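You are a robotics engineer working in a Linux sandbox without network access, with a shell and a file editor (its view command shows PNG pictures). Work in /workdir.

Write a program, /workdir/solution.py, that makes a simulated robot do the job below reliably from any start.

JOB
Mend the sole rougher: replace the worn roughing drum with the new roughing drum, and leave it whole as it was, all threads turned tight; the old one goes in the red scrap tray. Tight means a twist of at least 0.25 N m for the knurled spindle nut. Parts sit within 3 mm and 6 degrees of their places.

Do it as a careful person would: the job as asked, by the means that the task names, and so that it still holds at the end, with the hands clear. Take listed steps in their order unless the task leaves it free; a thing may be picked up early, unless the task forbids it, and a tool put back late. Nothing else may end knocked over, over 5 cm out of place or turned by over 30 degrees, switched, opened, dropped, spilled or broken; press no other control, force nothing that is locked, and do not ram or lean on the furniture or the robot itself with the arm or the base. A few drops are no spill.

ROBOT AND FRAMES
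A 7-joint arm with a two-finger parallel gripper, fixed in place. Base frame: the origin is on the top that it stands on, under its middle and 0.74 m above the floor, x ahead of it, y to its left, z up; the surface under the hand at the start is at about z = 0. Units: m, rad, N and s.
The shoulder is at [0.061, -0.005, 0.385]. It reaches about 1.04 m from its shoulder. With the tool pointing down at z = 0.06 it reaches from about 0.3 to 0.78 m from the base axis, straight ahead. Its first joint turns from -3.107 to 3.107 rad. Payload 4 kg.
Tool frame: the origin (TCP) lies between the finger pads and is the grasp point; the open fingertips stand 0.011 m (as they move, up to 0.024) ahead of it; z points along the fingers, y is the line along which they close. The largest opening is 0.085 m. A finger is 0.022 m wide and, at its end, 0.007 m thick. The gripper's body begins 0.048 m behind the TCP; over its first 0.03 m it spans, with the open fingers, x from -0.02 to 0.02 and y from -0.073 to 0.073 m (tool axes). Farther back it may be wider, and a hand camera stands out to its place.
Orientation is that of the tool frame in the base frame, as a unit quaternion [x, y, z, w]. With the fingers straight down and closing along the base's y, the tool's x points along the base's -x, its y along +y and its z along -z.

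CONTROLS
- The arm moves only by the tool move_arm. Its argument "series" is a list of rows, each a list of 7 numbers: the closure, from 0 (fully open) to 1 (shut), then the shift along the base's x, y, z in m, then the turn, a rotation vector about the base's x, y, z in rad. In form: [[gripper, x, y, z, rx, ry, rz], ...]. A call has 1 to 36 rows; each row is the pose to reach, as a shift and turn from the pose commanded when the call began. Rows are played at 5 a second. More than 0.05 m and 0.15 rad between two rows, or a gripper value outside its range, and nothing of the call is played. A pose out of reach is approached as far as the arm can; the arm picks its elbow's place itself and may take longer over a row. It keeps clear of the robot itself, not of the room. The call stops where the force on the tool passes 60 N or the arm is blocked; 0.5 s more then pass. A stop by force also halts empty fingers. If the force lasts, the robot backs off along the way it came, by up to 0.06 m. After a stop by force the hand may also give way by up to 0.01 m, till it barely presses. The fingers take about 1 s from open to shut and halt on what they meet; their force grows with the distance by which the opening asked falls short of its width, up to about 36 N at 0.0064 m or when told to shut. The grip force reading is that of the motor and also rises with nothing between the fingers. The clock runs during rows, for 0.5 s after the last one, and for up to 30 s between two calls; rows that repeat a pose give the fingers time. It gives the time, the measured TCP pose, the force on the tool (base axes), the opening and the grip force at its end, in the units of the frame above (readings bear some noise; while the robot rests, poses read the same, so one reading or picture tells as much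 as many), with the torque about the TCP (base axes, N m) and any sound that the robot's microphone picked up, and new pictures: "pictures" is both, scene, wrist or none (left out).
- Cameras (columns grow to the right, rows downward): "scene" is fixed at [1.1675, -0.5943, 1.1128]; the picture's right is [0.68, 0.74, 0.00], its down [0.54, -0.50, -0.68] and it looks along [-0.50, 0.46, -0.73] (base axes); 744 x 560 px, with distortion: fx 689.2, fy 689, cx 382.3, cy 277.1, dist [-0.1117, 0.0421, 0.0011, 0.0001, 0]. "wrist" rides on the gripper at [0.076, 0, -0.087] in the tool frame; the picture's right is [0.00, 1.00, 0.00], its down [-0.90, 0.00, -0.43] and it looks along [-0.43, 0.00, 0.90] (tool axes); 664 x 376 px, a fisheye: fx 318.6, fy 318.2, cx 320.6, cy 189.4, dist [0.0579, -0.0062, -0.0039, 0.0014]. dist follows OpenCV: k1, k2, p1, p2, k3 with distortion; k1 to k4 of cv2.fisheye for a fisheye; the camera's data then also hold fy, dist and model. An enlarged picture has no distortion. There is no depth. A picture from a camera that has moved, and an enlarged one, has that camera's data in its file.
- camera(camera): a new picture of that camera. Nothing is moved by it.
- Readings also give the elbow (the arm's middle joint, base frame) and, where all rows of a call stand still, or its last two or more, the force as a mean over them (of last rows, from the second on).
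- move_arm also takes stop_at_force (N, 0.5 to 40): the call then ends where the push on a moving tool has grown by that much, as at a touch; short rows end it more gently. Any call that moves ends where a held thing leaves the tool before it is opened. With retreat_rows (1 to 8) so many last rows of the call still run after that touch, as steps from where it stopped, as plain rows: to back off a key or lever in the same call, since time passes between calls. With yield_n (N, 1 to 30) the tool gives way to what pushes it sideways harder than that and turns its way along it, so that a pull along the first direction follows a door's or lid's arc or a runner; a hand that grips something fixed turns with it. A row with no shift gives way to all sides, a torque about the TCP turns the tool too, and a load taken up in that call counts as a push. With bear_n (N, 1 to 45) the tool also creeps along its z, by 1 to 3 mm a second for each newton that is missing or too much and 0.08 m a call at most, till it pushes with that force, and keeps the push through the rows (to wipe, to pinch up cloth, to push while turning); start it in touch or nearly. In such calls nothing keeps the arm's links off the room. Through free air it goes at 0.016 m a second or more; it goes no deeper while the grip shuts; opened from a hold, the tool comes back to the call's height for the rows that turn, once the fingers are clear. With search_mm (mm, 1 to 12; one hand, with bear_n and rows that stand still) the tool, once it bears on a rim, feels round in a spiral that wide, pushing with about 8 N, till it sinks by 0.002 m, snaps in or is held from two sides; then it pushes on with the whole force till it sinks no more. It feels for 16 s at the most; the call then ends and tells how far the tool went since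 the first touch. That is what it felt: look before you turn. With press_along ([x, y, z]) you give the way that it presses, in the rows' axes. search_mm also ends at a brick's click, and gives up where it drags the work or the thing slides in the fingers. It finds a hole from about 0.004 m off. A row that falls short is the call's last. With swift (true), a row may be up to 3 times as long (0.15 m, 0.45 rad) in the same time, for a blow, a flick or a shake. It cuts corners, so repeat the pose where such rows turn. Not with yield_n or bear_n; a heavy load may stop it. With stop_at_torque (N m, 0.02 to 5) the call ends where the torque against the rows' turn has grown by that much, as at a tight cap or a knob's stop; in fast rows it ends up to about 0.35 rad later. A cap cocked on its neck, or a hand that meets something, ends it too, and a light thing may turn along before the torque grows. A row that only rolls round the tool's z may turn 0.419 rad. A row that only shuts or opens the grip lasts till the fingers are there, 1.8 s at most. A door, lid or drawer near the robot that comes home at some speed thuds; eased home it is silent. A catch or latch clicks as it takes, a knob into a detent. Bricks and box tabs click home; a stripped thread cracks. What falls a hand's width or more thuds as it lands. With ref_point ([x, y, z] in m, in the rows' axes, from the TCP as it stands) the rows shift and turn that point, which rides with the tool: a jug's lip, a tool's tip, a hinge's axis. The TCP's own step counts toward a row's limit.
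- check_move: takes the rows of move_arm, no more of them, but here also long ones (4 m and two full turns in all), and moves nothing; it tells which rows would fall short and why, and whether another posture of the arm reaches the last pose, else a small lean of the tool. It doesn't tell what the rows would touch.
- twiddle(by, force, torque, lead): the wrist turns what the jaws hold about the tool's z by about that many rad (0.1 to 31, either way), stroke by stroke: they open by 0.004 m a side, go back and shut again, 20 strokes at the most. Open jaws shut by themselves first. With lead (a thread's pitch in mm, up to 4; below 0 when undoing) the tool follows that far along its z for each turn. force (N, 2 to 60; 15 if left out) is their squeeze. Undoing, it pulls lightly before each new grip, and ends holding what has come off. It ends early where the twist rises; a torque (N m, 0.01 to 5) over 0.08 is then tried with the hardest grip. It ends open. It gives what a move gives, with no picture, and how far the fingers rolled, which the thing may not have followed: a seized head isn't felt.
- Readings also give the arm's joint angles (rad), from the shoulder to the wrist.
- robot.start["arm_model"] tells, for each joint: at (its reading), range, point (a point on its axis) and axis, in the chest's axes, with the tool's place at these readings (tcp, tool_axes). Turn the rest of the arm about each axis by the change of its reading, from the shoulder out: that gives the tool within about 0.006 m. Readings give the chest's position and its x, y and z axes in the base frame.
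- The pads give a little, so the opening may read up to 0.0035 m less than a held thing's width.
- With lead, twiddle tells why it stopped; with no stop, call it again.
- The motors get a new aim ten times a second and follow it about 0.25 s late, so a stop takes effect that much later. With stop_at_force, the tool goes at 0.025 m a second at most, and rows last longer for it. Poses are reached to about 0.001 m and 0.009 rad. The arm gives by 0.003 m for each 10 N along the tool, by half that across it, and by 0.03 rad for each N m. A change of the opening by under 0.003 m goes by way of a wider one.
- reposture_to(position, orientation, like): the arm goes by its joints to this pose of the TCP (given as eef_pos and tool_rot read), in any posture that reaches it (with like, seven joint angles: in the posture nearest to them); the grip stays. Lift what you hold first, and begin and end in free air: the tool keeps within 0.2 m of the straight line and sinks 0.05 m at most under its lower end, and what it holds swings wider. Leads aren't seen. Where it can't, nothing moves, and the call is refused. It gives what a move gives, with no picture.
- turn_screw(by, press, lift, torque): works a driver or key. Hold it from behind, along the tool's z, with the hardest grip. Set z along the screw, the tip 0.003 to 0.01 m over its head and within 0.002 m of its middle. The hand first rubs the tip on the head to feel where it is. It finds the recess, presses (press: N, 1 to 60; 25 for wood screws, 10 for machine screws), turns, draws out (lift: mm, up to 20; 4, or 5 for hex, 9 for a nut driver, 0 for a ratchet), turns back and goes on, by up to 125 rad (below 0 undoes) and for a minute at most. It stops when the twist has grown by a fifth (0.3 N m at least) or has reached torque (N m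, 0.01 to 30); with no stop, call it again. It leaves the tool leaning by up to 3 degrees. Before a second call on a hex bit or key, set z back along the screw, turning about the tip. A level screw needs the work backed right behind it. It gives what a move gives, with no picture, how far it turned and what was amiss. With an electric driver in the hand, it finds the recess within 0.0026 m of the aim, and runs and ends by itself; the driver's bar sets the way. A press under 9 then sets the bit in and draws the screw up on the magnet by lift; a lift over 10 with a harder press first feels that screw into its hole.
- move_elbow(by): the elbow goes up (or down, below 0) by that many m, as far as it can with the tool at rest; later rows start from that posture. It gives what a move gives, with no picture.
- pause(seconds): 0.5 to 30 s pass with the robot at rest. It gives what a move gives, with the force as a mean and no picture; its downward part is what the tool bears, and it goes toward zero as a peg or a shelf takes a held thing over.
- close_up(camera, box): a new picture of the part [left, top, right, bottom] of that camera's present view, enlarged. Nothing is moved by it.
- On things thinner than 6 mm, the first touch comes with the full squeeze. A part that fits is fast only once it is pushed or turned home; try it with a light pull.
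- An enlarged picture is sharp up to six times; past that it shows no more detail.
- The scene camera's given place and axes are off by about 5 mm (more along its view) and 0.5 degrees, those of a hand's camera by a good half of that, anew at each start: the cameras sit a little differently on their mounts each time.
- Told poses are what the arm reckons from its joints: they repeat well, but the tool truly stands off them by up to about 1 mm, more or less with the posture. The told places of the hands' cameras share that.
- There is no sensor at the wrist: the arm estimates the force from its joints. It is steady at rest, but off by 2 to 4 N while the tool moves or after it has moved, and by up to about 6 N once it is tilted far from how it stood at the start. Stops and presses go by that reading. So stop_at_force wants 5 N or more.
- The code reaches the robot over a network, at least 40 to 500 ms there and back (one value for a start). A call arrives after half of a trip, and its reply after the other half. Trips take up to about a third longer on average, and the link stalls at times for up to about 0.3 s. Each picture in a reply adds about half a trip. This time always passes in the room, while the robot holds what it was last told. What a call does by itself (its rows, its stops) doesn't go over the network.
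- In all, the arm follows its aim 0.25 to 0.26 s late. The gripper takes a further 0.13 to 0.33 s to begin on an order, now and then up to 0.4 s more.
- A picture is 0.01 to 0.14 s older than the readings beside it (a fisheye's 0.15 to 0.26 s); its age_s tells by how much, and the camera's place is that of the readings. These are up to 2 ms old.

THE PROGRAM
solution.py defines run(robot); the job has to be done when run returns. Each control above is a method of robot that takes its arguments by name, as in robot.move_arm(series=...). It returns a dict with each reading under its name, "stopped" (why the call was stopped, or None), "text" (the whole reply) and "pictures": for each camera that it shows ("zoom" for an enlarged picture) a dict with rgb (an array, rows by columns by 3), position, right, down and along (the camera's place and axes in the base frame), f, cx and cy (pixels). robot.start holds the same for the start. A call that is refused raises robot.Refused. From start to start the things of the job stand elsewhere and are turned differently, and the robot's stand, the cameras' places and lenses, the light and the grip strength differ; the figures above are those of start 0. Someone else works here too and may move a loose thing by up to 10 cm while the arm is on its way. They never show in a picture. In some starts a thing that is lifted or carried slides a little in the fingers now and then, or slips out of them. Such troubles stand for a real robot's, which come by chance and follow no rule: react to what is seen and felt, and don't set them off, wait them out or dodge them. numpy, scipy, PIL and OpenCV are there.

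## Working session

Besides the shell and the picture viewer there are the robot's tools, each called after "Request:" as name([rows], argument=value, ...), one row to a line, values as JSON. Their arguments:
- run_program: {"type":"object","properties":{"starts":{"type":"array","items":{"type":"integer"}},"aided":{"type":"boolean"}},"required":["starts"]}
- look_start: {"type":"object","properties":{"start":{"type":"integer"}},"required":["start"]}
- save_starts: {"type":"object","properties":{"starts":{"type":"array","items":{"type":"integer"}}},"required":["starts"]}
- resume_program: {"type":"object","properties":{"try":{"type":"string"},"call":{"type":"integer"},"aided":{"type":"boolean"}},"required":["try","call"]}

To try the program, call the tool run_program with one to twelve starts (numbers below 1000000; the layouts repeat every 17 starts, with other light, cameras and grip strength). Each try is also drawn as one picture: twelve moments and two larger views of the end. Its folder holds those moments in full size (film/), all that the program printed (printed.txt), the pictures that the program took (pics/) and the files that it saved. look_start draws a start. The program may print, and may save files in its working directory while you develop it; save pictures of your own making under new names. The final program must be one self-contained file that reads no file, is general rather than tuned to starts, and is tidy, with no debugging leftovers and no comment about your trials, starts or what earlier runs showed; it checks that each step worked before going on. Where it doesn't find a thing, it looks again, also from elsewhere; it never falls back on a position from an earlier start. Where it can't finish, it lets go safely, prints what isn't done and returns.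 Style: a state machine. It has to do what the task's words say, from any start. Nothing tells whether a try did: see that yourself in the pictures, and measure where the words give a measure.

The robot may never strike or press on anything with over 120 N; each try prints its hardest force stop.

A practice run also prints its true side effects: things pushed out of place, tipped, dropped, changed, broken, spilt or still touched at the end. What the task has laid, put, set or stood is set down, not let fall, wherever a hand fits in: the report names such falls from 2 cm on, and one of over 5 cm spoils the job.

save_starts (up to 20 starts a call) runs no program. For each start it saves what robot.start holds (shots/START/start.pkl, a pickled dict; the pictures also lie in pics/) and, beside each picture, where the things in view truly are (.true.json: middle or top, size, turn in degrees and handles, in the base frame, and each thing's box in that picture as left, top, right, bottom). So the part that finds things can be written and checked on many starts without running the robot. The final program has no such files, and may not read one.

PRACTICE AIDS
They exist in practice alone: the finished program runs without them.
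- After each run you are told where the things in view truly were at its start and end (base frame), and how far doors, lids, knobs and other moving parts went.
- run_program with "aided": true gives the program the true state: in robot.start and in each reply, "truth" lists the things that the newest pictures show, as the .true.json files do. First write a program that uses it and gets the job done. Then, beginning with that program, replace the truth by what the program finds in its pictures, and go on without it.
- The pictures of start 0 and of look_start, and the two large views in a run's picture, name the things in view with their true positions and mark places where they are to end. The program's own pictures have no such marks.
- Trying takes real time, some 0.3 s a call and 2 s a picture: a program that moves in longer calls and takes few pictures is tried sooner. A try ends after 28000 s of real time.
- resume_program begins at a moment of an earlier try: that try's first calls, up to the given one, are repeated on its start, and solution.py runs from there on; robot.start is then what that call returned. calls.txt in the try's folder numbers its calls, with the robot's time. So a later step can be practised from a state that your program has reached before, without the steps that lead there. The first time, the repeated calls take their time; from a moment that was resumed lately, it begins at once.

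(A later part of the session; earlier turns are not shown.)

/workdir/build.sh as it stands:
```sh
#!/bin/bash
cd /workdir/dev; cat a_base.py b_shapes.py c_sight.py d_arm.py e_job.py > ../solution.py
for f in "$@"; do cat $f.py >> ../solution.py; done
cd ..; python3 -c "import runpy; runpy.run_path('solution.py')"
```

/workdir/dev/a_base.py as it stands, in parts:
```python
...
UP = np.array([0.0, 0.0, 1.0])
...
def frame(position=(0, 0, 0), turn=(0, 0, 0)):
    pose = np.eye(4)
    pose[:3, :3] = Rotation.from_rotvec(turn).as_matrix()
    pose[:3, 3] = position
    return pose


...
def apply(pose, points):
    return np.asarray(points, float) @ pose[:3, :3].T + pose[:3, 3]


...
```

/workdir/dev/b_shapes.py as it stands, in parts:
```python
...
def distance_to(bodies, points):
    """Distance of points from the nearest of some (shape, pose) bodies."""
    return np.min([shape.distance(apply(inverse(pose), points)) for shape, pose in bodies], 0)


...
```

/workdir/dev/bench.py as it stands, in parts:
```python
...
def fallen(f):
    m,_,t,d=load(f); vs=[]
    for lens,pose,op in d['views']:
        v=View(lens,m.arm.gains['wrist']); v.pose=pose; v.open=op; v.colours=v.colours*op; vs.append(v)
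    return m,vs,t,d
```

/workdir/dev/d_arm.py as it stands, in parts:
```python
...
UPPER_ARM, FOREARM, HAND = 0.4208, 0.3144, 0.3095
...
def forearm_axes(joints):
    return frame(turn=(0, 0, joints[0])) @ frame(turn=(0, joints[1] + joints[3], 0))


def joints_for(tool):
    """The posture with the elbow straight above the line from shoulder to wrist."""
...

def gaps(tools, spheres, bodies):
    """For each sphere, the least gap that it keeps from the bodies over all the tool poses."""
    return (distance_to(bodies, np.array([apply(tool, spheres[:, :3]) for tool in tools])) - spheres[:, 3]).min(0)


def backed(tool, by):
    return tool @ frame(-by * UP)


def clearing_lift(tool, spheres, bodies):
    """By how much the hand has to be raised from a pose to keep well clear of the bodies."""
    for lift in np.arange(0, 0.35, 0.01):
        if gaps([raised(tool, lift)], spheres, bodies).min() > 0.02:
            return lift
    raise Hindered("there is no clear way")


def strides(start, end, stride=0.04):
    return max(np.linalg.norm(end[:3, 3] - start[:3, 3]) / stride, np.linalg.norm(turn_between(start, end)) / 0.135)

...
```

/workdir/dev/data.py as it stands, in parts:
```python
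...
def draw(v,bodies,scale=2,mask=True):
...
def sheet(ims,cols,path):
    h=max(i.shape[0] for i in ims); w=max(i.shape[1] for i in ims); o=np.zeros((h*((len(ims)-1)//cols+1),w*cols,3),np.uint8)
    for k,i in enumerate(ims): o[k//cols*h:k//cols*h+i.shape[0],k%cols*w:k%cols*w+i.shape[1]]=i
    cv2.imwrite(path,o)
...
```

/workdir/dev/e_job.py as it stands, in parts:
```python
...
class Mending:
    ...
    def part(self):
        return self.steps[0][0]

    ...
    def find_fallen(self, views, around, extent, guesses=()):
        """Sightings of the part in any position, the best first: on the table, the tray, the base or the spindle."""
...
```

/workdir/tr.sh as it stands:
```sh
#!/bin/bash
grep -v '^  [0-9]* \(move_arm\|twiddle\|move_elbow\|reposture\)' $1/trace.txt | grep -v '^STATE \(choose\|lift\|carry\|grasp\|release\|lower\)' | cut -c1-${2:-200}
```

View /workdir/runs/032_start216/film.png

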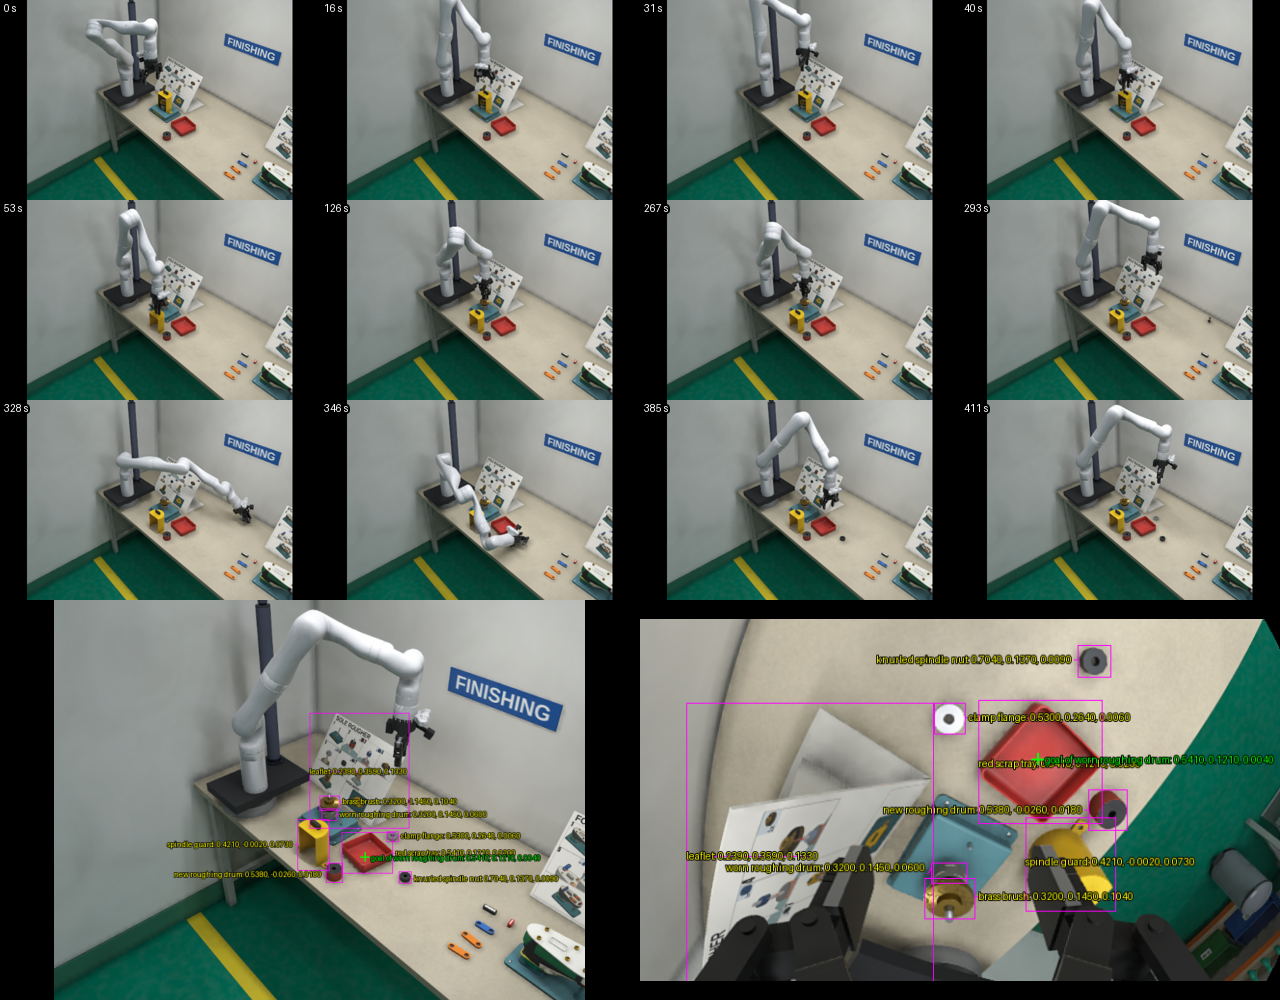

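```bash
cd /workdir && python3 - <<'EOF'
p='dev/d_arm.py'; s=open(p).read()
a=s.index('def gaps('); b=s.index('def clearing_lift(')
s=s[:a]+'''def backed(tool, by):
    return tool @ frame(-by * UP)


def gaps(tools, spheres, bodies):
    """For each sphere, and three more along the forearm, the least gap to the bodies over all the tool poses."""
    def centres(tool):
        forearm = backed(tool, HAND)[:3, 3] - np.outer((0.07, 0.14, 0.21), forearm_axes(joints_for(tool))[:3, 2])
        return np.vstack([apply(tool, spheres[:, :3]), forearm])

    return (distance_to(bodies, np.array(list(map(centres, tools)))) - np.r_[spheres[:, 3], [0.05] * 3]).min(0)


'''+s[b:]
open(p,'w').write(s)
EOF
./build.sh z_log; export OMP_NUM_THREADS=1 OPENBLAS_NUM_THREADS=1; python3 dev/plan.py $(seq 0 8) > /tmp/a.txt 2>&1 & python3 dev/plan.py $(seq 9 16) > /tmp/b.txt 2>&1; wait; grep -c == /tmp/a.txt /tmp/b.txt; grep -h 'BAD\|FAIL\|Error\|drum p\|==' /tmp/a.txt /tmp/b.txt | cut -c1-170
```

```text
/tmp/a.txt:9
/tmp/b.txt:8
== 0 [ 0.47 -0.  ] tray [0.72 0.05] drum [ 0.63 -0.12]
   worn drum put in the scrap tray  cost 2.39 tilt 0.61 [ 1.01  1.69  0.93 -2.7 ] -> [ 1.34  0.91  1.08 -2.07] 20 10 0.3s
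== 1 [ 0.37 -0.  ] tray [ 0.74 -0.09] drum [ 0.51 -0.14]
   worn drum put in the scrap tray  cost 2.89 tilt -0.61 [1.02 1.67 1.06 0.01] -> [ 1.16  1.43  0.46 -1.1 ] 8 27 0.3s
== 2 [ 0.37 -0.06] tray [ 0.64 -0.07] drum [ 0.47 -0.18]
   worn drum put in the scrap tray  cost 2.87 tilt -0.61 [ 1.02  1.66  1.08 -0.03] -> [1.1  1.64 0.6  0.71] 7 22 0.3s
== 3 [0.53 0.  ] tray [0.33 0.  ] drum [0.43 0.14]
   worn drum put in the scrap tray  cost 2.81 tilt -0.61 [ 1.18  1.16  1.34 -0.41] -> [1.03 2.1  0.61 0.01] 8 21 0.3s
== 4 [ 0.48 -0.14] tray [ 0.24 -0.23] drum [0.33 0.01]
   worn drum put in the scrap tray  cost 2.76 tilt -0.61 [ 1.19  1.15  1.39 -0.23] -> [1.06 1.8  0.87 0.14] 6 11 0.2s
== 5 [ 0.   -0.53] tray [ 0.01 -0.33] drum [ 0.2 -0.4]
   worn drum put in the scrap tray  cost 2.93 tilt -0.61 [ 1.2   1.11  1.26 -0.66] -> [ 1.03  2.12  0.6  -0.02] 14 28 0.4s
== 6 [ 0.42 -0.21] tray [ 0.62 -0.13] drum [ 0.56 -0.36]
   worn drum put in the scrap tray  cost 2.47 tilt 0.61 [1.01 1.67 0.94 2.69] -> [1.1  1.64 0.63 2.45] 22 9 0.3s
== 7 [ 0.42 -0.06] tray [ 0.65 -0.04] drum [0.38 0.07]
   worn drum put in the scrap tray  cost 2.84 tilt -0.61 [ 1.08  1.46  1.21 -0.04] -> [1.34 0.9  1.26 0.82] 7 16 0.3s
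== 8 [ 0.37 -0.06] tray [ 0.69 -0.11] drum [ 0.49 -0.19]
   worn drum put in the scrap tray  cost 2.90 tilt -0.61 [ 1.02  1.66  1.08 -0.03] -> [ 1.16  1.43  0.65 -0.96] 6 22 0.3s
== 9 [ 0.37 -0.06] tray [ 0.58 -0.18] drum [ 0.39 -0.17]
   worn drum put in the scrap tray  cost 2.82 tilt -0.61 [ 1.02  1.66  1.08 -0.03] -> [ 1.3   1.02  1.25 -0.69] 8 13 0.3s
== 10 [0.32 0.14] tray [0.6  0.21] drum [ 0.62 -0.01]
   worn drum put in the scrap tray  cost 2.84 tilt -0.61 [1.   1.72 1.03 0.  ] -> [1.27 1.08 1.14 0.8 ] 11 14 0.3s
== 11 [ 0.42 -0.15] tray [ 0.6  -0.21] drum [ 0.81 -0.2 ]
   worn drum put in the scrap tray  cost 2.82 tilt -0.61 [ 1.12  1.34  1.29 -0.05] -> [ 1.36  0.83  1.36 -0.73] 8 12 0.3s
== 12 [0.32 0.14] tray [0.54 0.12] drum [ 0.54 -0.03]
   worn drum put in the scrap tray  cost 2.82 tilt -0.61 [1.   1.72 1.03 0.  ] -> [1.24 1.17 1.22 0.53] 10 10 0.2s
== 13 [ 0.42 -0.21] tray [ 0.7  -0.21] drum [ 0.59 -0.4 ]
   worn drum put in the scrap tray  cost 2.39 tilt 0.61 [1.01 1.67 0.94 2.69] -> [ 1.43  0.66  1.27 -2.05] 16 35 0.3s
== 14 [ 0.47 -0.15] tray [ 0.69 -0.11] drum [ 0.64 -0.34]
   worn drum put in the scrap tray  cost 2.07 tilt 0.61 [1.01 1.68 0.9  2.63] -> [ 1.15  1.47  0.59 -2.19] 14 30 0.5s
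== 15 [ 0.45 -0.16] tray [0.37 0.01] drum [ 0.51 -0.07]
   worn drum put in the scrap tray  cost 2.77 tilt -0.61 [1.17 1.21 1.37 0.06] -> [1.09 1.7  0.95 0.12] 7 11 0.3s
== 16 [ 0.42 -0.06] tray [ 0.69 -0.03] drum [ 0.69 -0.15]
   worn drum put in the scrap tray  cost 2.86 tilt -0.61 [ 1.08  1.46  1.21 -0.04] -> [1.33 0.92 1.15 0.97] 6 19 0.3s
```

Request:
run_program(starts=[216,218,221,222,223,224,225,226,227,228,229,237], aided=true)

```text
start 216: the program ran to its end; ended at 843 s after 246 calls; force stops 0; side effects: none; picture: runs/033_start216/film.png
truly, at the start (base frame, m): new roughing drum middle [0.538, -0.026, 0.018], turned 121.0 degrees; brass brush middle [0.32, 0.145, 0.104], turned 0.0 degrees; clamp flange middle [0.32, 0.145, 0.122], turned 0.0 degrees; spindle guard middle [0.32, 0.158, 0.107], turned 0.0 degrees; knurled spindle nut middle [0.32, 0.145, 0.137], turned 0.0 degrees; worn roughing drum middle [0.32, 0.145, 0.06], turned 0.0 degrees; red scrap tray top [0.541, 0.121, 0.004], turned -9.0 degrees
truly, at the end (base frame, m): new roughing drum middle [0.32, 0.144, 0.06], turned -168.0 degrees; brass brush middle [0.32, 0.145, 0.104], turned -13.0 degrees; clamp flange middle [0.321, 0.145, 0.122], turned -32.0 degrees; spindle guard middle [0.32, 0.158, 0.107], turned 0.0 degrees; knurled spindle nut middle [0.32, 0.145, 0.137], turned 121.0 degrees; worn roughing drum middle [0.542, 0.123, 0.022], turned 45.0 degrees; red scrap tray top [0.541, 0.121, 0.004], turned -9.0 degrees; leaflet middle [0.239, 0.359, 0.133], turned -6.0 degrees; red scrap tray middle [0.541, 0.121, 0.02], turned -9.0 degrees
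call 135 carry (spacer): it has left the fingers
The sole rougher is mended.
cpu 23

start 218: the program ran to its end; ended at 848 s after 225 calls; force stops 0; side effects: none; picture: runs/033_start218/film.png
truly, at the start (base frame, m): new roughing drum middle [0.641, -0.337, 0.018], turned -46.0 degrees; brass brush middle [0.47, -0.155, 0.104], turned 0.0 degrees; clamp flange middle [0.47, -0.155, 0.122], turned 0.0 degrees; spindle guard middle [0.47, -0.142, 0.107], turned 0.0 degrees; knurled spindle nut middle [0.47, -0.155, 0.137], turned 0.0 degrees; worn roughing drum middle [0.47, -0.155, 0.06], turned 0.0 degrees; red scrap tray top [0.692, -0.114, 0.004], turned 123.0 degrees
truly, at the end (base frame, m): new roughing drum middle [0.47, -0.155, 0.06], turned -31.0 degrees; brass brush middle [0.469, -0.155, 0.104], turned -2.0 degrees; clamp flange middle [0.469, -0.155, 0.122], turned -2.0 degrees; spindle guard middle [0.47, -0.142, 0.107], turned 0.0 degrees; knurled spindle nut middle [0.47, -0.155, 0.137], turned 137.0 degrees; worn roughing drum middle [0.692, -0.112, 0.022], turned -135.0 degrees; red scrap tray top [0.692, -0.114, 0.004], turned 123.0 degrees; red scrap tray middle [0.692, -0.114, 0.02], turned 123.0 degrees; leaflet middle [0.567, 0.178, 0.133], turned -1.0 degrees
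The sole rougher is mended.
cpu 19

start 221: the program ran to its end; ended at 800 s after 228 calls; force stops 0; side effects: none; picture: runs/033_start221/film.png
truly, at the start (base frame, m): new roughing drum middle [0.633, -0.118, 0.018], turned -74.0 degrees; brass brush middle [0.47, -0.005, 0.104], turned 0.0 degrees; clamp flange middle [0.47, -0.005, 0.122], turned 0.0 degrees; spindle guard middle [0.47, 0.008, 0.107], turned 0.0 degrees; knurled spindle nut middle [0.47, -0.005, 0.137], turned 0.0 degrees; worn roughing drum middle [0.47, -0.005, 0.06], turned 0.0 degrees; red scrap tray top [0.72, 0.052, 0.004], turned 14.0 degrees
truly, at the end (base frame, m): new roughing drum middle [0.47, -0.005, 0.06], turned 105.0 degrees; brass brush middle [0.469, -0.005, 0.104], turned -1.0 degrees; clamp flange middle [0.469, -0.005, 0.122], turned -1.0 degrees; spindle guard middle [0.47, 0.008, 0.107], turned 0.0 degrees; knurled spindle nut middle [0.47, -0.005, 0.137], turned 147.0 degrees; worn roughing drum middle [0.719, 0.05, 0.022], turned 31.0 degrees; red scrap tray top [0.722, 0.052, 0.004], turned 14.0 degrees; leaflet middle [0.485, 0.279, 0.133], turned 3.0 degrees; red scrap tray middle [0.722, 0.052, 0.02], turned 14.0 degrees
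The sole rougher is mended.
cpu 20

start 222: the program ran to its end; ended at 813 s after 221 calls; force stops 0; side effects: none; picture: runs/033_start222/film.png
truly, at the start (base frame, m): new roughing drum middle [0.505, -0.136, 0.018], turned -64.0 degrees; brass brush middle [0.37, -0.005, 0.104], turned 0.0 degrees; clamp flange middle [0.37, -0.005, 0.122], turned 0.0 degrees; spindle guard middle [0.37, 0.008, 0.107], turned 0.0 degrees; knurled spindle nut middle [0.37, -0.005, 0.137], turned 0.0 degrees; worn roughing drum middle [0.37, -0.005, 0.06], turned 0.0 degrees; red scrap tray top [0.742, -0.086, 0.004], turned 27.0 degrees; leaflet middle [0.36, 0.201, 0.133], turned 2.0 degrees
truly, at the end (base frame, m): new roughing drum middle [0.37, -0.005, 0.06], turned -7.0 degrees; brass brush middle [0.37, -0.005, 0.104], turned -1.0 degrees; clamp flange middle [0.37, -0.005, 0.122], turned -1.0 degrees; spindle guard middle [0.371, 0.008, 0.107], turned 0.0 degrees; knurled spindle nut middle [0.37, -0.005, 0.137], turned 148.0 degrees; worn roughing drum middle [0.741, -0.087, 0.022], turned -150.0 degrees; red scrap tray top [0.744, -0.086, 0.004], turned 27.0 degrees; leaflet middle [0.36, 0.201, 0.133], turned 2.0 degrees
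The sole rougher is mended.
cpu 18

start 223: the program ran to its end; ended at 865 s after 217 calls; force stops 0; side effects: none; picture: runs/033_start223/film.png
truly, at the start (base frame, m): new roughing drum middle [0.466, -0.184, 0.018], turned 53.0 degrees; brass brush middle [0.37, -0.055, 0.104], turned 0.0 degrees; clamp flange middle [0.37, -0.055, 0.122], turned 0.0 degrees; spindle guard middle [0.37, -0.042, 0.107], turned 0.0 degrees; knurled spindle nut middle [0.37, -0.055, 0.137], turned 0.0 degrees; worn roughing drum middle [0.37, -0.055, 0.06], turned 0.0 degrees; red scrap tray top [0.64, -0.065, 0.004], turned 23.0 degrees; red scrap tray middle [0.64, -0.065, 0.02], turned 23.0 degrees; leaflet middle [0.371, 0.216, 0.133], turned 0.0 degrees
truly, at the end (base frame, m): new roughing drum middle [0.37, -0.055, 0.06], turned 83.0 degrees; brass brush middle [0.37, -0.055, 0.104], turned -1.0 degrees; clamp flange middle [0.37, -0.055, 0.122], turned -4.0 degrees; spindle guard middle [0.37, -0.042, 0.107], turned 0.0 degrees; knurled spindle nut middle [0.37, -0.055, 0.137], turned 137.0 degrees; worn roughing drum middle [0.642, -0.065, 0.022], turned 135.0 degrees; red scrap tray top [0.641, -0.066, 0.004], turned 23.0 degrees; leaflet middle [0.371, 0.216, 0.133], turned 0.0 degrees; red scrap tray middle [0.641, -0.066, 0.02], turned 23.0 degrees
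The sole rougher is mended.
cpu 20

start 224: the program ran to its end; ended at 769 s after 215 calls; force stops 0; side effects: none; picture: runs/033_start224/film.png
truly, at the start (base frame, m): new roughing drum middle [0.43, 0.142, 0.018], turned -99.0 degrees; brass brush middle [0.53, 0.005, 0.104], turned -180.0 degrees; clamp flange middle [0.53, 0.005, 0.122], turned -180.0 degrees; spindle guard middle [0.53, -0.008, 0.107], turned 180.0 degrees; knurled spindle nut middle [0.53, 0.005, 0.137], turned -180.0 degrees; worn roughing drum middle [0.53, 0.005, 0.06], turned -180.0 degrees; red scrap tray top [0.327, 0.002, 0.004], turned 167.0 degrees; red scrap tray middle [0.327, 0.002, 0.02], turned 167.0 degrees; leaflet middle [0.467, -0.277, 0.133], turned -165.0 degrees
truly, at the end (base frame, m): new roughing drum middle [0.53, 0.005, 0.06], turned 173.0 degrees; brass brush middle [0.529, 0.005, 0.104], turned 178.0 degrees; clamp flange middle [0.529, 0.005, 0.122], turned 178.0 degrees; spindle guard middle [0.53, -0.008, 0.107], turned 180.0 degrees; knurled spindle nut middle [0.53, 0.005, 0.137], turned -37.0 degrees; worn roughing drum middle [0.328, 0.004, 0.022], turned -60.0 degrees; red scrap tray top [0.327, 0.002, 0.004], turned 167.0 degrees; leaflet middle [0.467, -0.277, 0.133], turned -165.0 degrees; red scrap tray middle [0.327, 0.002, 0.02], turned 167.0 degrees
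The sole rougher is mended.
cpu 19

start 225: the program ran to its end; ended at 902 s after 245 calls; force stops 0; side effects: none; picture: runs/033_start225/film.png
truly, at the start (base frame, m): new roughing drum middle [0.329, 0.013, 0.018], turned -68.0 degrees; brass brush middle [0.48, -0.145, 0.104], turned -180.0 degrees; clamp flange middle [0.48, -0.145, 0.122], turned -180.0 degrees; spindle guard middle [0.48, -0.158, 0.107], turned 180.0 degrees; knurled spindle nut middle [0.48, -0.145, 0.137], turned -180.0 degrees; worn roughing drum middle [0.48, -0.145, 0.06], turned -180.0 degrees; red scrap tray top [0.238, -0.232, 0.004], turned 165.0 degrees; red scrap tray middle [0.238, -0.232, 0.02], turned 165.0 degrees; leaflet middle [0.611, -0.367, 0.133], turned 171.0 degrees
truly, at the end (base frame, m): new roughing drum middle [0.48, -0.145, 0.06], turned -110.0 degrees; brass brush middle [0.48, -0.145, 0.104], turned 180.0 degrees; clamp flange middle [0.48, -0.145, 0.122], turned -179.0 degrees; spindle guard middle [0.48, -0.158, 0.107], turned 180.0 degrees; knurled spindle nut middle [0.48, -0.145, 0.137], turned -35.0 degrees; worn roughing drum middle [0.239, -0.234, 0.022], turned 120.0 degrees; red scrap tray top [0.238, -0.231, 0.004], turned 165.0 degrees; leaflet middle [0.611, -0.367, 0.133], turned 171.0 degrees; red scrap tray middle [0.238, -0.231, 0.02], turned 165.0 degrees
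call 133 grasp (spacer): the fingers have not closed on it
The sole rougher is mended.
cpu 23

start 226: the program ran to its end; ended at 781 s after 217 calls; force stops 0; side effects: none; picture: runs/033_start226/film.png
truly, at the start (base frame, m): new roughing drum middle [0.202, -0.403, 0.018], turned -38.0 degrees; brass brush middle [0.005, -0.53, 0.104], turned 90.0 degrees; clamp flange middle [0.005, -0.53, 0.122], turned 90.0 degrees; spindle guard middle [-0.008, -0.53, 0.107], turned 90.0 degrees; knurled spindle nut middle [0.005, -0.53, 0.137], turned 90.0 degrees; worn roughing drum middle [0.005, -0.53, 0.06], turned 90.0 degrees; red scrap tray top [0.01, -0.33, 0.004], turned 100.0 degrees; red scrap tray middle [0.01, -0.33, 0.02], turned 100.0 degrees
truly, at the end (base frame, m): new roughing drum middle [0.004, -0.53, 0.06], turned -138.0 degrees; brass brush middle [0.005, -0.53, 0.104], turned 88.0 degrees; clamp flange middle [0.005, -0.53, 0.122], turned 88.0 degrees; spindle guard middle [-0.009, -0.53, 0.107], turned 90.0 degrees; knurled spindle nut middle [0.005, -0.53, 0.137], turned -127.0 degrees; worn roughing drum middle [0.011, -0.332, 0.022], turned 179.0 degrees; red scrap tray top [0.01, -0.329, 0.004], turned 100.0 degrees; leaflet middle [-0.24, -0.649, 0.133], turned 81.0 degrees; red scrap tray middle [0.01, -0.329, 0.02], turned 100.0 degrees
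The sole rougher is mended.
cpu 20

start 227: the program ran to its end; ended at 853 s after 231 calls; force stops 0; side effects: none; picture: runs/033_start227/film.png
truly, at the start (base frame, m): new roughing drum middle [0.564, -0.364, 0.018], turned 69.0 degrees; brass brush middle [0.42, -0.205, 0.104], turned 0.0 degrees; clamp flange middle [0.42, -0.205, 0.122], turned 0.0 degrees; spindle guard middle [0.42, -0.192, 0.107], turned 0.0 degrees; knurled spindle nut middle [0.42, -0.205, 0.137], turned 0.0 degrees; worn roughing drum middle [0.42, -0.205, 0.06], turned 0.0 degrees; red scrap tray top [0.616, -0.127, 0.004], turned 36.0 degrees
truly, at the end (base frame, m): new roughing drum middle [0.42, -0.205, 0.06], turned -112.0 degrees; brass brush middle [0.419, -0.205, 0.104], turned 5.0 degrees; clamp flange middle [0.42, -0.205, 0.122], turned 4.0 degrees; spindle guard middle [0.42, -0.192, 0.107], turned 0.0 degrees; knurled spindle nut middle [0.42, -0.205, 0.137], turned 155.0 degrees; worn roughing drum middle [0.617, -0.125, 0.022], turned -30.0 degrees; red scrap tray top [0.617, -0.127, 0.004], turned 36.0 degrees; red scrap tray middle [0.617, -0.127, 0.02], turned 36.0 degrees; leaflet middle [0.495, 0.122, 0.133], turned -3.0 degrees
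The sole rougher is mended.
cpu 21

start 228: the program crashed; ended at 1035 s after 400 calls; force stops 0; side effects: none; picture: runs/033_start228/film.png
truly, at the start (base frame, m): new roughing drum middle [0.384, 0.067, 0.018], turned 172.0 degrees; brass brush middle [0.42, -0.055, 0.104], turned 0.0 degrees; clamp flange middle [0.42, -0.055, 0.122], turned 0.0 degrees; spindle guard middle [0.42, -0.042, 0.107], turned 0.0 degrees; knurled spindle nut middle [0.42, -0.055, 0.137], turned 0.0 degrees; worn roughing drum middle [0.42, -0.055, 0.06], turned 0.0 degrees; red scrap tray top [0.653, -0.039, 0.004], turned 168.0 degrees
truly, at the end (base frame, m): new roughing drum middle [0.384, 0.067, 0.018], turned 172.0 degrees; spindle spacer middle [0.55, 0.085, 0.007], turned 29.0 degrees; brass brush middle [0.322, -0.226, 0.012], turned -31.0 degrees; clamp flange middle [0.468, 0.085, 0.006], turned 29.0 degrees; spindle guard middle [0.601, -0.181, 0.073], turned 0.0 degrees; knurled spindle nut middle [0.379, -0.254, 0.009], turned 180.0 degrees; worn roughing drum middle [0.652, -0.038, 0.022], turned 19.0 degrees; red scrap tray top [0.654, -0.04, 0.004], turned 168.0 degrees; leaflet middle [0.444, 0.276, 0.133], turned 1.0 degrees; red scrap tray middle [0.654, -0.04, 0.02], turned 168.0 degrees
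call 94 lift (worn drum): it has left the fingers
call 112 approach (worn drum): it is not where it was
call 133 carry (worn drum): it has left the fingers
call 151 approach (worn drum): it is not where it was
call 197 approach (worn drum): it is not where it was
call 216 approach (worn drum): it is not where it was
call 263 approach (worn drum): it is not where it was
call 304 approach (worn drum): it cannot be reached
call 322 approach (worn drum): it is not where it was
Traceback (most recent call last):
  File "solution.py", line 1478, in run
    tap=_Tap(robot); _hook(tap); m=Mending(tap); m.run(); tap.say('END',m.steps==[]); print('cpu %.0f'%_time.process_time())
                                                 ~~~~~^^
  File "solution.py", line 822, in run
    state = getattr(self, state.name.lower())()
  File "solution.py", line 1454, in g
    r=f(self,*a,**k)
  File "solution.py", line 1270, in grasp
    return self.close_on(hold.width - SQUEEZE, inverse(tool) @ self.grip.pose)
           ~~~~~~~~~~~~~^^^^^^^^^^^^^^^^^^^^^^^^^^^^^^^^^^^^^^^^^^^^^^^^^^^^^^
  File "solution.py", line 1273, in close_on
    self.arm.set_fingers(width)
    ~~~~~~~~~~~~~~~~~~~~^^^^^^^
  File "solution.py", line 641, in set_fingers
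    self.play([self.aim] * 3)
    ~~~~~~~~~^^^^^^^^^^^^^^^^
  File "solution.py", line 604, in play
    stopped = self.order("move_arm", series=self.rows(batch), **options)
  File "solution.py", line 589, in order
    self.reading = getattr(self.robot, control)(**arguments)
                   ~~~~~~~~~~~~~~~~~~~~~~~~~~~~^^^^^^^^^^^^^
  File "solution.py", line 1438, in call
    assert s.n<_LIMIT,'too many calls'
           ^^^^^^^^^^
AssertionError: too many calls

start 229: the program ran to its end; ended at 906 s after 244 calls; force stops 0; side effects: none; picture: runs/033_start229/film.png
truly, at the start (base frame, m): new roughing drum middle [0.493, -0.186, 0.018], turned 62.0 degrees; brass brush middle [0.37, -0.055, 0.104], turned 0.0 degrees; clamp flange middle [0.37, -0.055, 0.122], turned 0.0 degrees; spindle guard middle [0.37, -0.042, 0.107], turned 0.0 degrees; knurled spindle nut middle [0.37, -0.055, 0.137], turned 0.0 degrees; worn roughing drum middle [0.37, -0.055, 0.06], turned 0.0 degrees; red scrap tray top [0.687, -0.109, 0.004], turned -142.0 degrees; leaflet middle [0.34, 0.198, 0.133], turned 10.0 degrees
truly, at the end (base frame, m): new roughing drum middle [0.37, -0.056, 0.06], turned 106.0 degrees; brass brush middle [0.37, -0.055, 0.104], turned -16.0 degrees; clamp flange middle [0.369, -0.055, 0.122], turned 1.0 degrees; spindle guard middle [0.37, -0.042, 0.107], turned 0.0 degrees; knurled spindle nut middle [0.37, -0.055, 0.137], turned 139.0 degrees; worn roughing drum middle [0.686, -0.11, 0.022], turned -120.0 degrees; red scrap tray top [0.688, -0.109, 0.004], turned -142.0 degrees; leaflet middle [0.34, 0.198, 0.133], turned 10.0 degrees
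call 153 carry (brass brush): it has left the fingers
The sole rougher is mended.
cpu 25

start 237: the program ran to its end; ended at 830 s after 226 calls; force stops 0; side effects: none; picture: runs/033_start237/film.png
truly, at the start (base frame, m): new roughing drum middle [0.693, -0.153, 0.018], turned 52.0 degrees; brass brush middle [0.42, -0.055, 0.104], turned 0.0 degrees; clamp flange middle [0.42, -0.055, 0.122], turned 0.0 degrees; spindle guard middle [0.42, -0.042, 0.107], turned 0.0 degrees; knurled spindle nut middle [0.42, -0.055, 0.137], turned 0.0 degrees; worn roughing drum middle [0.42, -0.055, 0.06], turned 0.0 degrees; red scrap tray top [0.694, -0.026, 0.004], turned -3.0 degrees; red scrap tray middle [0.694, -0.026, 0.02], turned -3.0 degrees
truly, at the end (base frame, m): new roughing drum middle [0.42, -0.055, 0.06], turned 142.0 degrees; brass brush middle [0.42, -0.055, 0.104], turned 19.0 degrees; clamp flange middle [0.42, -0.055, 0.122], turned 7.0 degrees; spindle guard middle [0.42, -0.042, 0.107], turned 0.0 degrees; knurled spindle nut middle [0.42, -0.055, 0.137], turned 143.0 degrees; worn roughing drum middle [0.695, -0.025, 0.022], turned 105.0 degrees; red scrap tray top [0.696, -0.027, 0.004], turned -3.0 degrees; leaflet middle [0.399, 0.229, 0.133], turned -6.0 degrees; red scrap tray middle [0.696, -0.027, 0.02], turned -3.0 degrees
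The sole rougher is mended.
cpu 20
```

```bash
cd /workdir; ./tr.sh runs/033_start228 190 | sed -n '22,140p'
```

```text
STATE approach spacer laid aside
  grip cost 0.79 [-0.15, 0.68, 0.0, 2.14, 0.0, 0.32, -0.1]
  HELD carry spacer 0.78 shift=[-0.7  0.6  0.5] err=[-0.4 -0.5 -0.7] lean=0.3/0
  SIGHT release spacer 0.79 err=[-0.4 -0.6 -0.7] lean=0.0/0
STATE approach worn drum put in the scrap tray
  grip cost 2.84 [-0.19, 1.08, 0.0, 1.46, -0.04, 1.21, -0.04]
SETBACK State.LIFT Dropped('it has left the fingers')
STATE hunt worn drum put in the scrap tray
  FALLEN hunt worn drum 0.86 err=[-35.9 120.8 -41.8] lean=0.4/0
  FALLEN hunt worn drum 0.71 err=[-35.5 121.7 -42.6] lean=0.7/0
STATE approach worn drum put in the scrap tray
  SIGHT approach worn drum 0.05 err=[-14.8 149.8 -41.9] lean=0.0/0
SETBACK State.APPROACH Setback('it is not where it was')
STATE hunt worn drum put in the scrap tray
  FALLEN hunt worn drum 0.73 err=[ 1.1 -2.9 -4.2] lean=4.9/0
  FALLEN hunt worn drum 0.77 err=[ 0.  -0.9 -0.9] lean=0.2/0
STATE approach worn drum put in the scrap tray
  grip cost 2.84 [-0.19, 1.08, 0.0, 1.46, -0.05, 1.21, -0.05]
SETBACK State.CARRY Dropped('it has left the fingers')
STATE hunt worn drum put in the scrap tray
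  FALLEN hunt worn drum 0.76 err=[-39.2 313.9  -8.1] lean=0.4/90
  FALLEN hunt worn drum 0.75 err=[-38.5 314.9  -7.5] lean=0.7/90
STATE approach worn drum put in the scrap tray
  SIGHT approach worn drum 0.05 err=[ -8.1 336.   -7.3] lean=0.0/90
SETBACK State.APPROACH Setback('it is not where it was')
STATE hunt worn drum put in the scrap tray
  FALLEN hunt worn drum 0.58 err=[-343.5  445.1   17.7] lean=52.1/90
  FALLEN hunt worn drum 0.28 err=[-339.9  428.6    5.9] lean=24.6/90
  FALLEN hunt worn drum 0.19 err=[ 19.  183.8 141.2] lean=89.5/90
  FALLEN hunt worn drum 0.20 err=[-369.8  464.7   -8.4] lean=88.7/90
  FALLEN hunt worn drum 0.83 err=[-40.4 317.6  -1.9] lean=4.1/90
  FALLEN hunt worn drum 0.74 err=[-38.4 314.7  -7.5] lean=0.8/90
STATE approach worn drum put in the scrap tray
  SIGHT approach worn drum 0.05 err=[ -7.6 335.2  -7.2] lean=0.0/90
SETBACK State.APPROACH Setback('it is not where it was')
STATE hunt worn drum put in the scrap tray
  FALLEN hunt worn drum 0.87 err=[-38.8 314.8  -6.3] lean=1.4/90
  FALLEN hunt worn drum 0.75 err=[-38.4 314.9  -7.6] lean=0.7/90
STATE approach worn drum put in the scrap tray
  SIGHT approach worn drum 0.04 err=[ -6.6 333.4  -7.4] lean=0.0/90
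SETBACK State.APPROACH Setback('it is not where it was')
STATE hunt worn drum put in the scrap tray
  FALLEN hunt worn drum 0.57 err=[-344.2  455.1   17.9] lean=51.7/90
  FALLEN hunt worn drum 0.30 err=[-364.7  468.8    0.2] lean=98.1/90
  FALLEN hunt worn drum 0.18 err=[ 11.4 189.   36.1] lean=90.2/90
  FALLEN hunt worn drum 0.16 err=[ 19.5 177.  141.4] lean=90.1/90
  FALLEN hunt worn drum 0.82 err=[-40.4 317.3  -2.2] lean=4.1/90
  FALLEN hunt worn drum 0.74 err=[-38.5 314.7  -7.5] lean=0.7/90
STATE approach worn drum put in the scrap tray
  SIGHT approach worn drum 0.05 err=[ -7.1 334.8  -7.2] lean=0.0/90
SETBACK State.APPROACH Setback('it is not where it was')
STATE hunt worn drum put in the scrap tray
  FALLEN hunt worn drum 0.59 err=[-341.7  453.1   21.3] lean=51.8/90
  FALLEN hunt worn drum 0.44 err=[-334.2  439.7   20.9] lean=103.4/90
  FALLEN hunt worn drum 0.16 err=[ 19.4 178.2 141.5] lean=90.0/90
  FALLEN hunt worn drum 0.19 err=[ 11.3 189.6  39.6] lean=90.1/90
  FALLEN hunt worn drum 0.74 err=[-354.1  441.5    4.3] lean=92.9/90
  FALLEN hunt worn drum 0.65 err=[-352.2  441.3   25.5] lean=102.0/90
STATE approach worn drum put in the scrap tray
SETBACK State.APPROACH Setback('it cannot be reached')
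STATE hunt worn drum put in the scrap tray
  FALLEN hunt worn drum 0.83 err=[-39.7 316.4  -5.9] lean=2.4/90
  FALLEN hunt worn drum 0.75 err=[-38.4 314.8  -7.9] lean=0.7/90
STATE approach worn drum put in the scrap tray
  SIGHT approach worn drum 0.04 err=[ -6.9 333.9  -7.4] lean=0.0/90
SETBACK State.APPROACH Setback('it is not where it was')
STATE hunt worn drum put in the scrap tray
  FALLEN hunt worn drum 0.53 err=[ 31.9 163.4  36.7] lean=58.4/90
  FALLEN hunt worn drum 0.16 err=[ 20.1 183.2  44.8] lean=88.9/90
  FALLEN hunt worn drum 0.61 err=[-0.2 -1.1  1.2] lean=90.0/90
STATE approach worn drum put in the scrap tray
  SIGHT approach worn drum 0.72 err=[-0.4 -1.   0.1] lean=90.2/90
  SIGHT approach worn drum 0.71 err=[-0.7 -0.9  0. ] lean=89.9/90
  SIGHT approach worn drum 0.67 err=[-0.1 -1.2  0.5] lean=89.8/90
  grip cost 0.60 [-0.83, 1.25, 0.0, 1.19, -0.33, 1.32, -0.29]
  HELD carry worn drum 0.68 shift=[ 0.8 -0.   3.6] err=[ 0.2 -1.6  1.3] lean=0.4/1
  SIGHT release worn drum 0.72 err=[-0.4  0.  -1. ] lean=0.0/0
STATE approach worn drum put in the scrap tray
  SIGHT approach worn drum 0.78 err=[-0.5  0.1 -1.5] lean=0.0/0
  SIGHT approach worn drum 0.89 err=[-0.4  0.  -0.8] lean=0.0/0
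  grip cost 1.36 [-0.16, 1.24, 0.0, 1.2, -0.86, 0.85, 2.11]
  HELD carry worn drum 0.93 shift=[ 0.3 -0.2  0.5] err=[ 0.4 -0.4 -0.3] lean=0.5/0
  HELD carry worn drum 0.95 shift=[0.4 0.3 0.7] err=[-0.3 -0.4 -0.9] lean=0.2/0
  SIGHT release worn drum 0.79 err=[-0.3 -1.1 -1.7] lean=0.0/0
STATE approach new drum fitted to the machine
  SIGHT approach new drum 0.73 err=[ 0.5 -0.5 -0.5] lean=0.0/0
  SIGHT approach new drum 0.66 err=[ 0.1 -0.9 -0.6] lean=0.0/0
  grip cost 2.04 [0.39, 1.11, 0.0, 1.63, 0.23, 1.0, 0.16]
```

View /workdir/runs/033_start228/film.png

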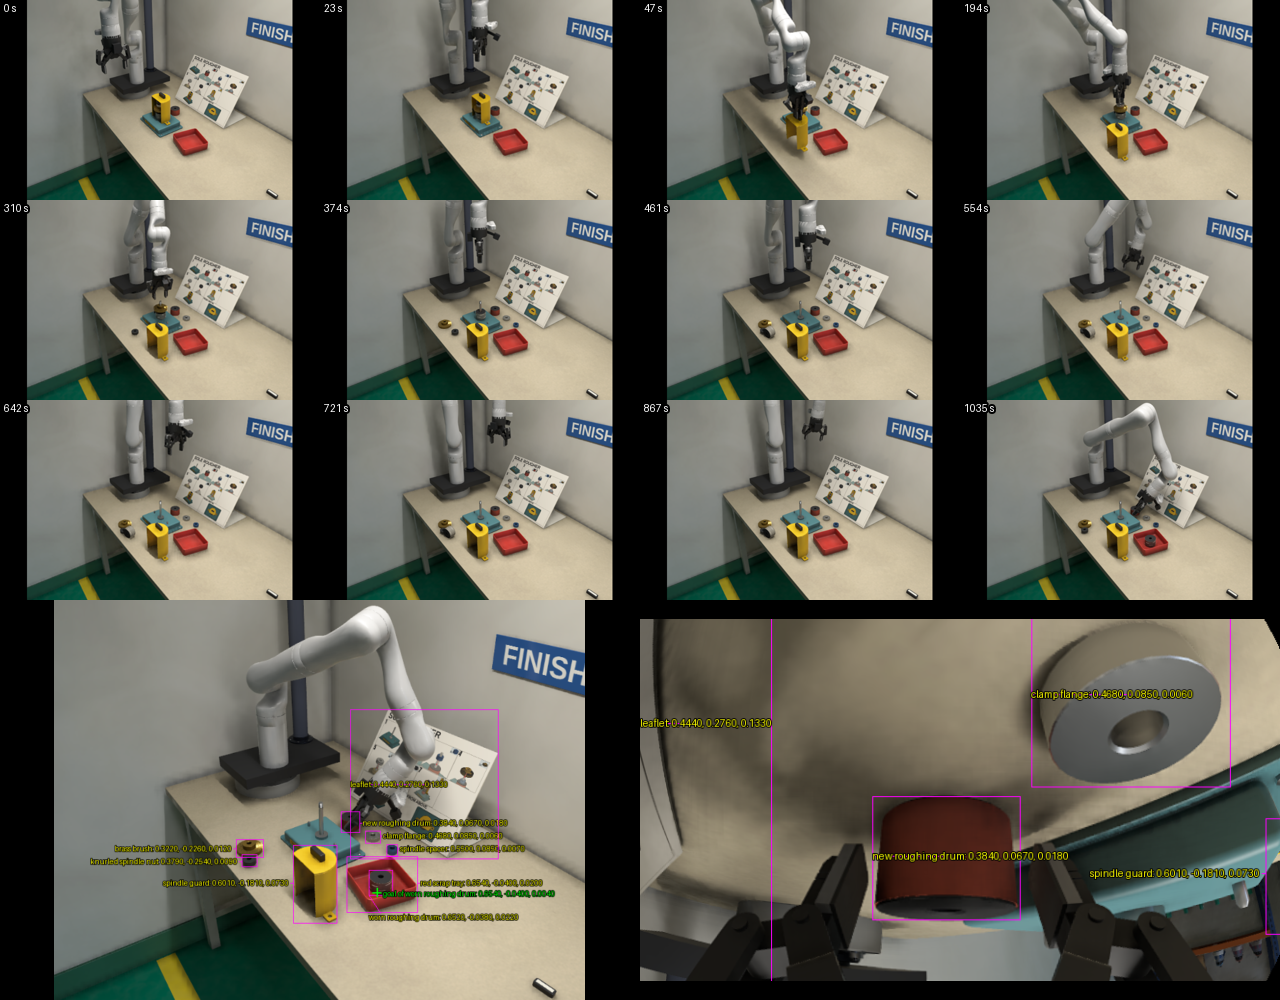

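```bash
cd /workdir && export OMP_NUM_THREADS=1 OPENBLAS_NUM_THREADS=1; ls runs/033_start228/fallen* | tr '\n' ' '; cat > /tmp/t13.py <<'EOF'
exec(open('/workdir/dev/bench.py').read())
fs=sorted(glob.glob('runs/033_start228/fallen_*.pkl')); ims=[]
for i in (4,20,25,30):
    m,vs,t,d=fallen(fs[i]); s=m.find_fallen(vs[:2] if len(d['args'])==2 else vs,*d['args'])
    print(fs[i],[('%.2f'%x.rating,np.round(apply(x.pose,m.part.shape.middle)*1e3).tolist()) for x in s[:6]],t['centre'])
    ims+=[draw(v,[(m.part.shape,s[0].pose)],1,False) for v in (vs[0],vs[1])]
sheet(ims,2,'/tmp/m.png')
EOF
python3 /tmp/t13.py
```

```text
runs/033_start228/fallen_101.pkl runs/033_start228/fallen_108.pkl runs/033_start228/fallen_120.pkl runs/033_start228/fallen_127.pkl runs/033_start228/fallen_141.pkl runs/033_start228/fallen_147.pkl runs/033_start228/fallen_159.pkl runs/033_start228/fallen_166.pkl runs/033_start228/fallen_174.pkl runs/033_start228/fallen_182.pkl runs/033_start228/fallen_187.pkl runs/033_start228/fallen_193.pkl runs/033_start228/fallen_205.pkl runs/033_start228/fallen_212.pkl runs/033_start228/fallen_224.pkl runs/033_start228/fallen_231.pkl runs/033_start228/fallen_239.pkl runs/033_start228/fallen_246.pkl runs/033_start228/fallen_252.pkl runs/033_start228/fallen_259.pkl runs/033_start228/fallen_271.pkl runs/033_start228/fallen_278.pkl runs/033_start228/fallen_285.pkl runs/033_start228/fallen_293.pkl runs/033_start228/fallen_298.pkl runs/033_start228/fallen_304.pkl runs/033_start228/fallen_311.pkl runs/033_start228/fallen_318.pkl runs/033_start228/fallen_330.pkl runs/033_start228/fallen_337.pkl runs/033_start228/fallen_345.pkl runs/033_start228/fallen_141.pkl [('0.76', [384.0, 66.0, 17.0]), ('0.75', [384.0, 66.0, 17.0]), ('0.43', [413.0, -249.0, 35.0]), ('0.43', [423.0, -253.0,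 25.0]), ('0.41', [402.0, -254.0, 28.0]), ('0.35', [507.0, -9.0, 2.0])] [0.423, -0.248, 0.025]
runs/033_start228/fallen_271.pkl [('0.59', [81.0, 205.0, 46.0]), ('0.53', [456.0, -85.0, 62.0]), ('0.53', [76.0, 199.0, 37.0]), ('0.53', [456.0, -85.0, 61.0]), ('0.50', [453.0, -71.0, 85.0]), ('0.50', [453.0, -72.0, 83.0])] [0.423, -0.248, 0.025]
runs/033_start228/fallen_304.pkl [('0.65', [71.0, 193.0, 51.0]), ('0.65', [70.0, 193.0, 50.0]), ('0.62', [85.0, 193.0, 51.0]), ('0.52', [88.0, 191.0, 41.0]), ('0.48', [84.0, 190.0, 35.0]), ('0.46', [90.0, 191.0, 39.0])] [0.423, -0.248, 0.025]
runs/033_start228/fallen_345.pkl [('0.61', [423.0, -249.0, 26.0]), ('0.61', [423.0, -249.0, 26.0]), ('0.60', [423.0, -249.0, 26.0]), ('0.59', [423.0, -249.0, 26.0]), ('0.59', [423.0, -249.0, 26.0]), ('0.41', [424.0, -249.0, 26.0])] [0.423, -0.248, 0.025]
```

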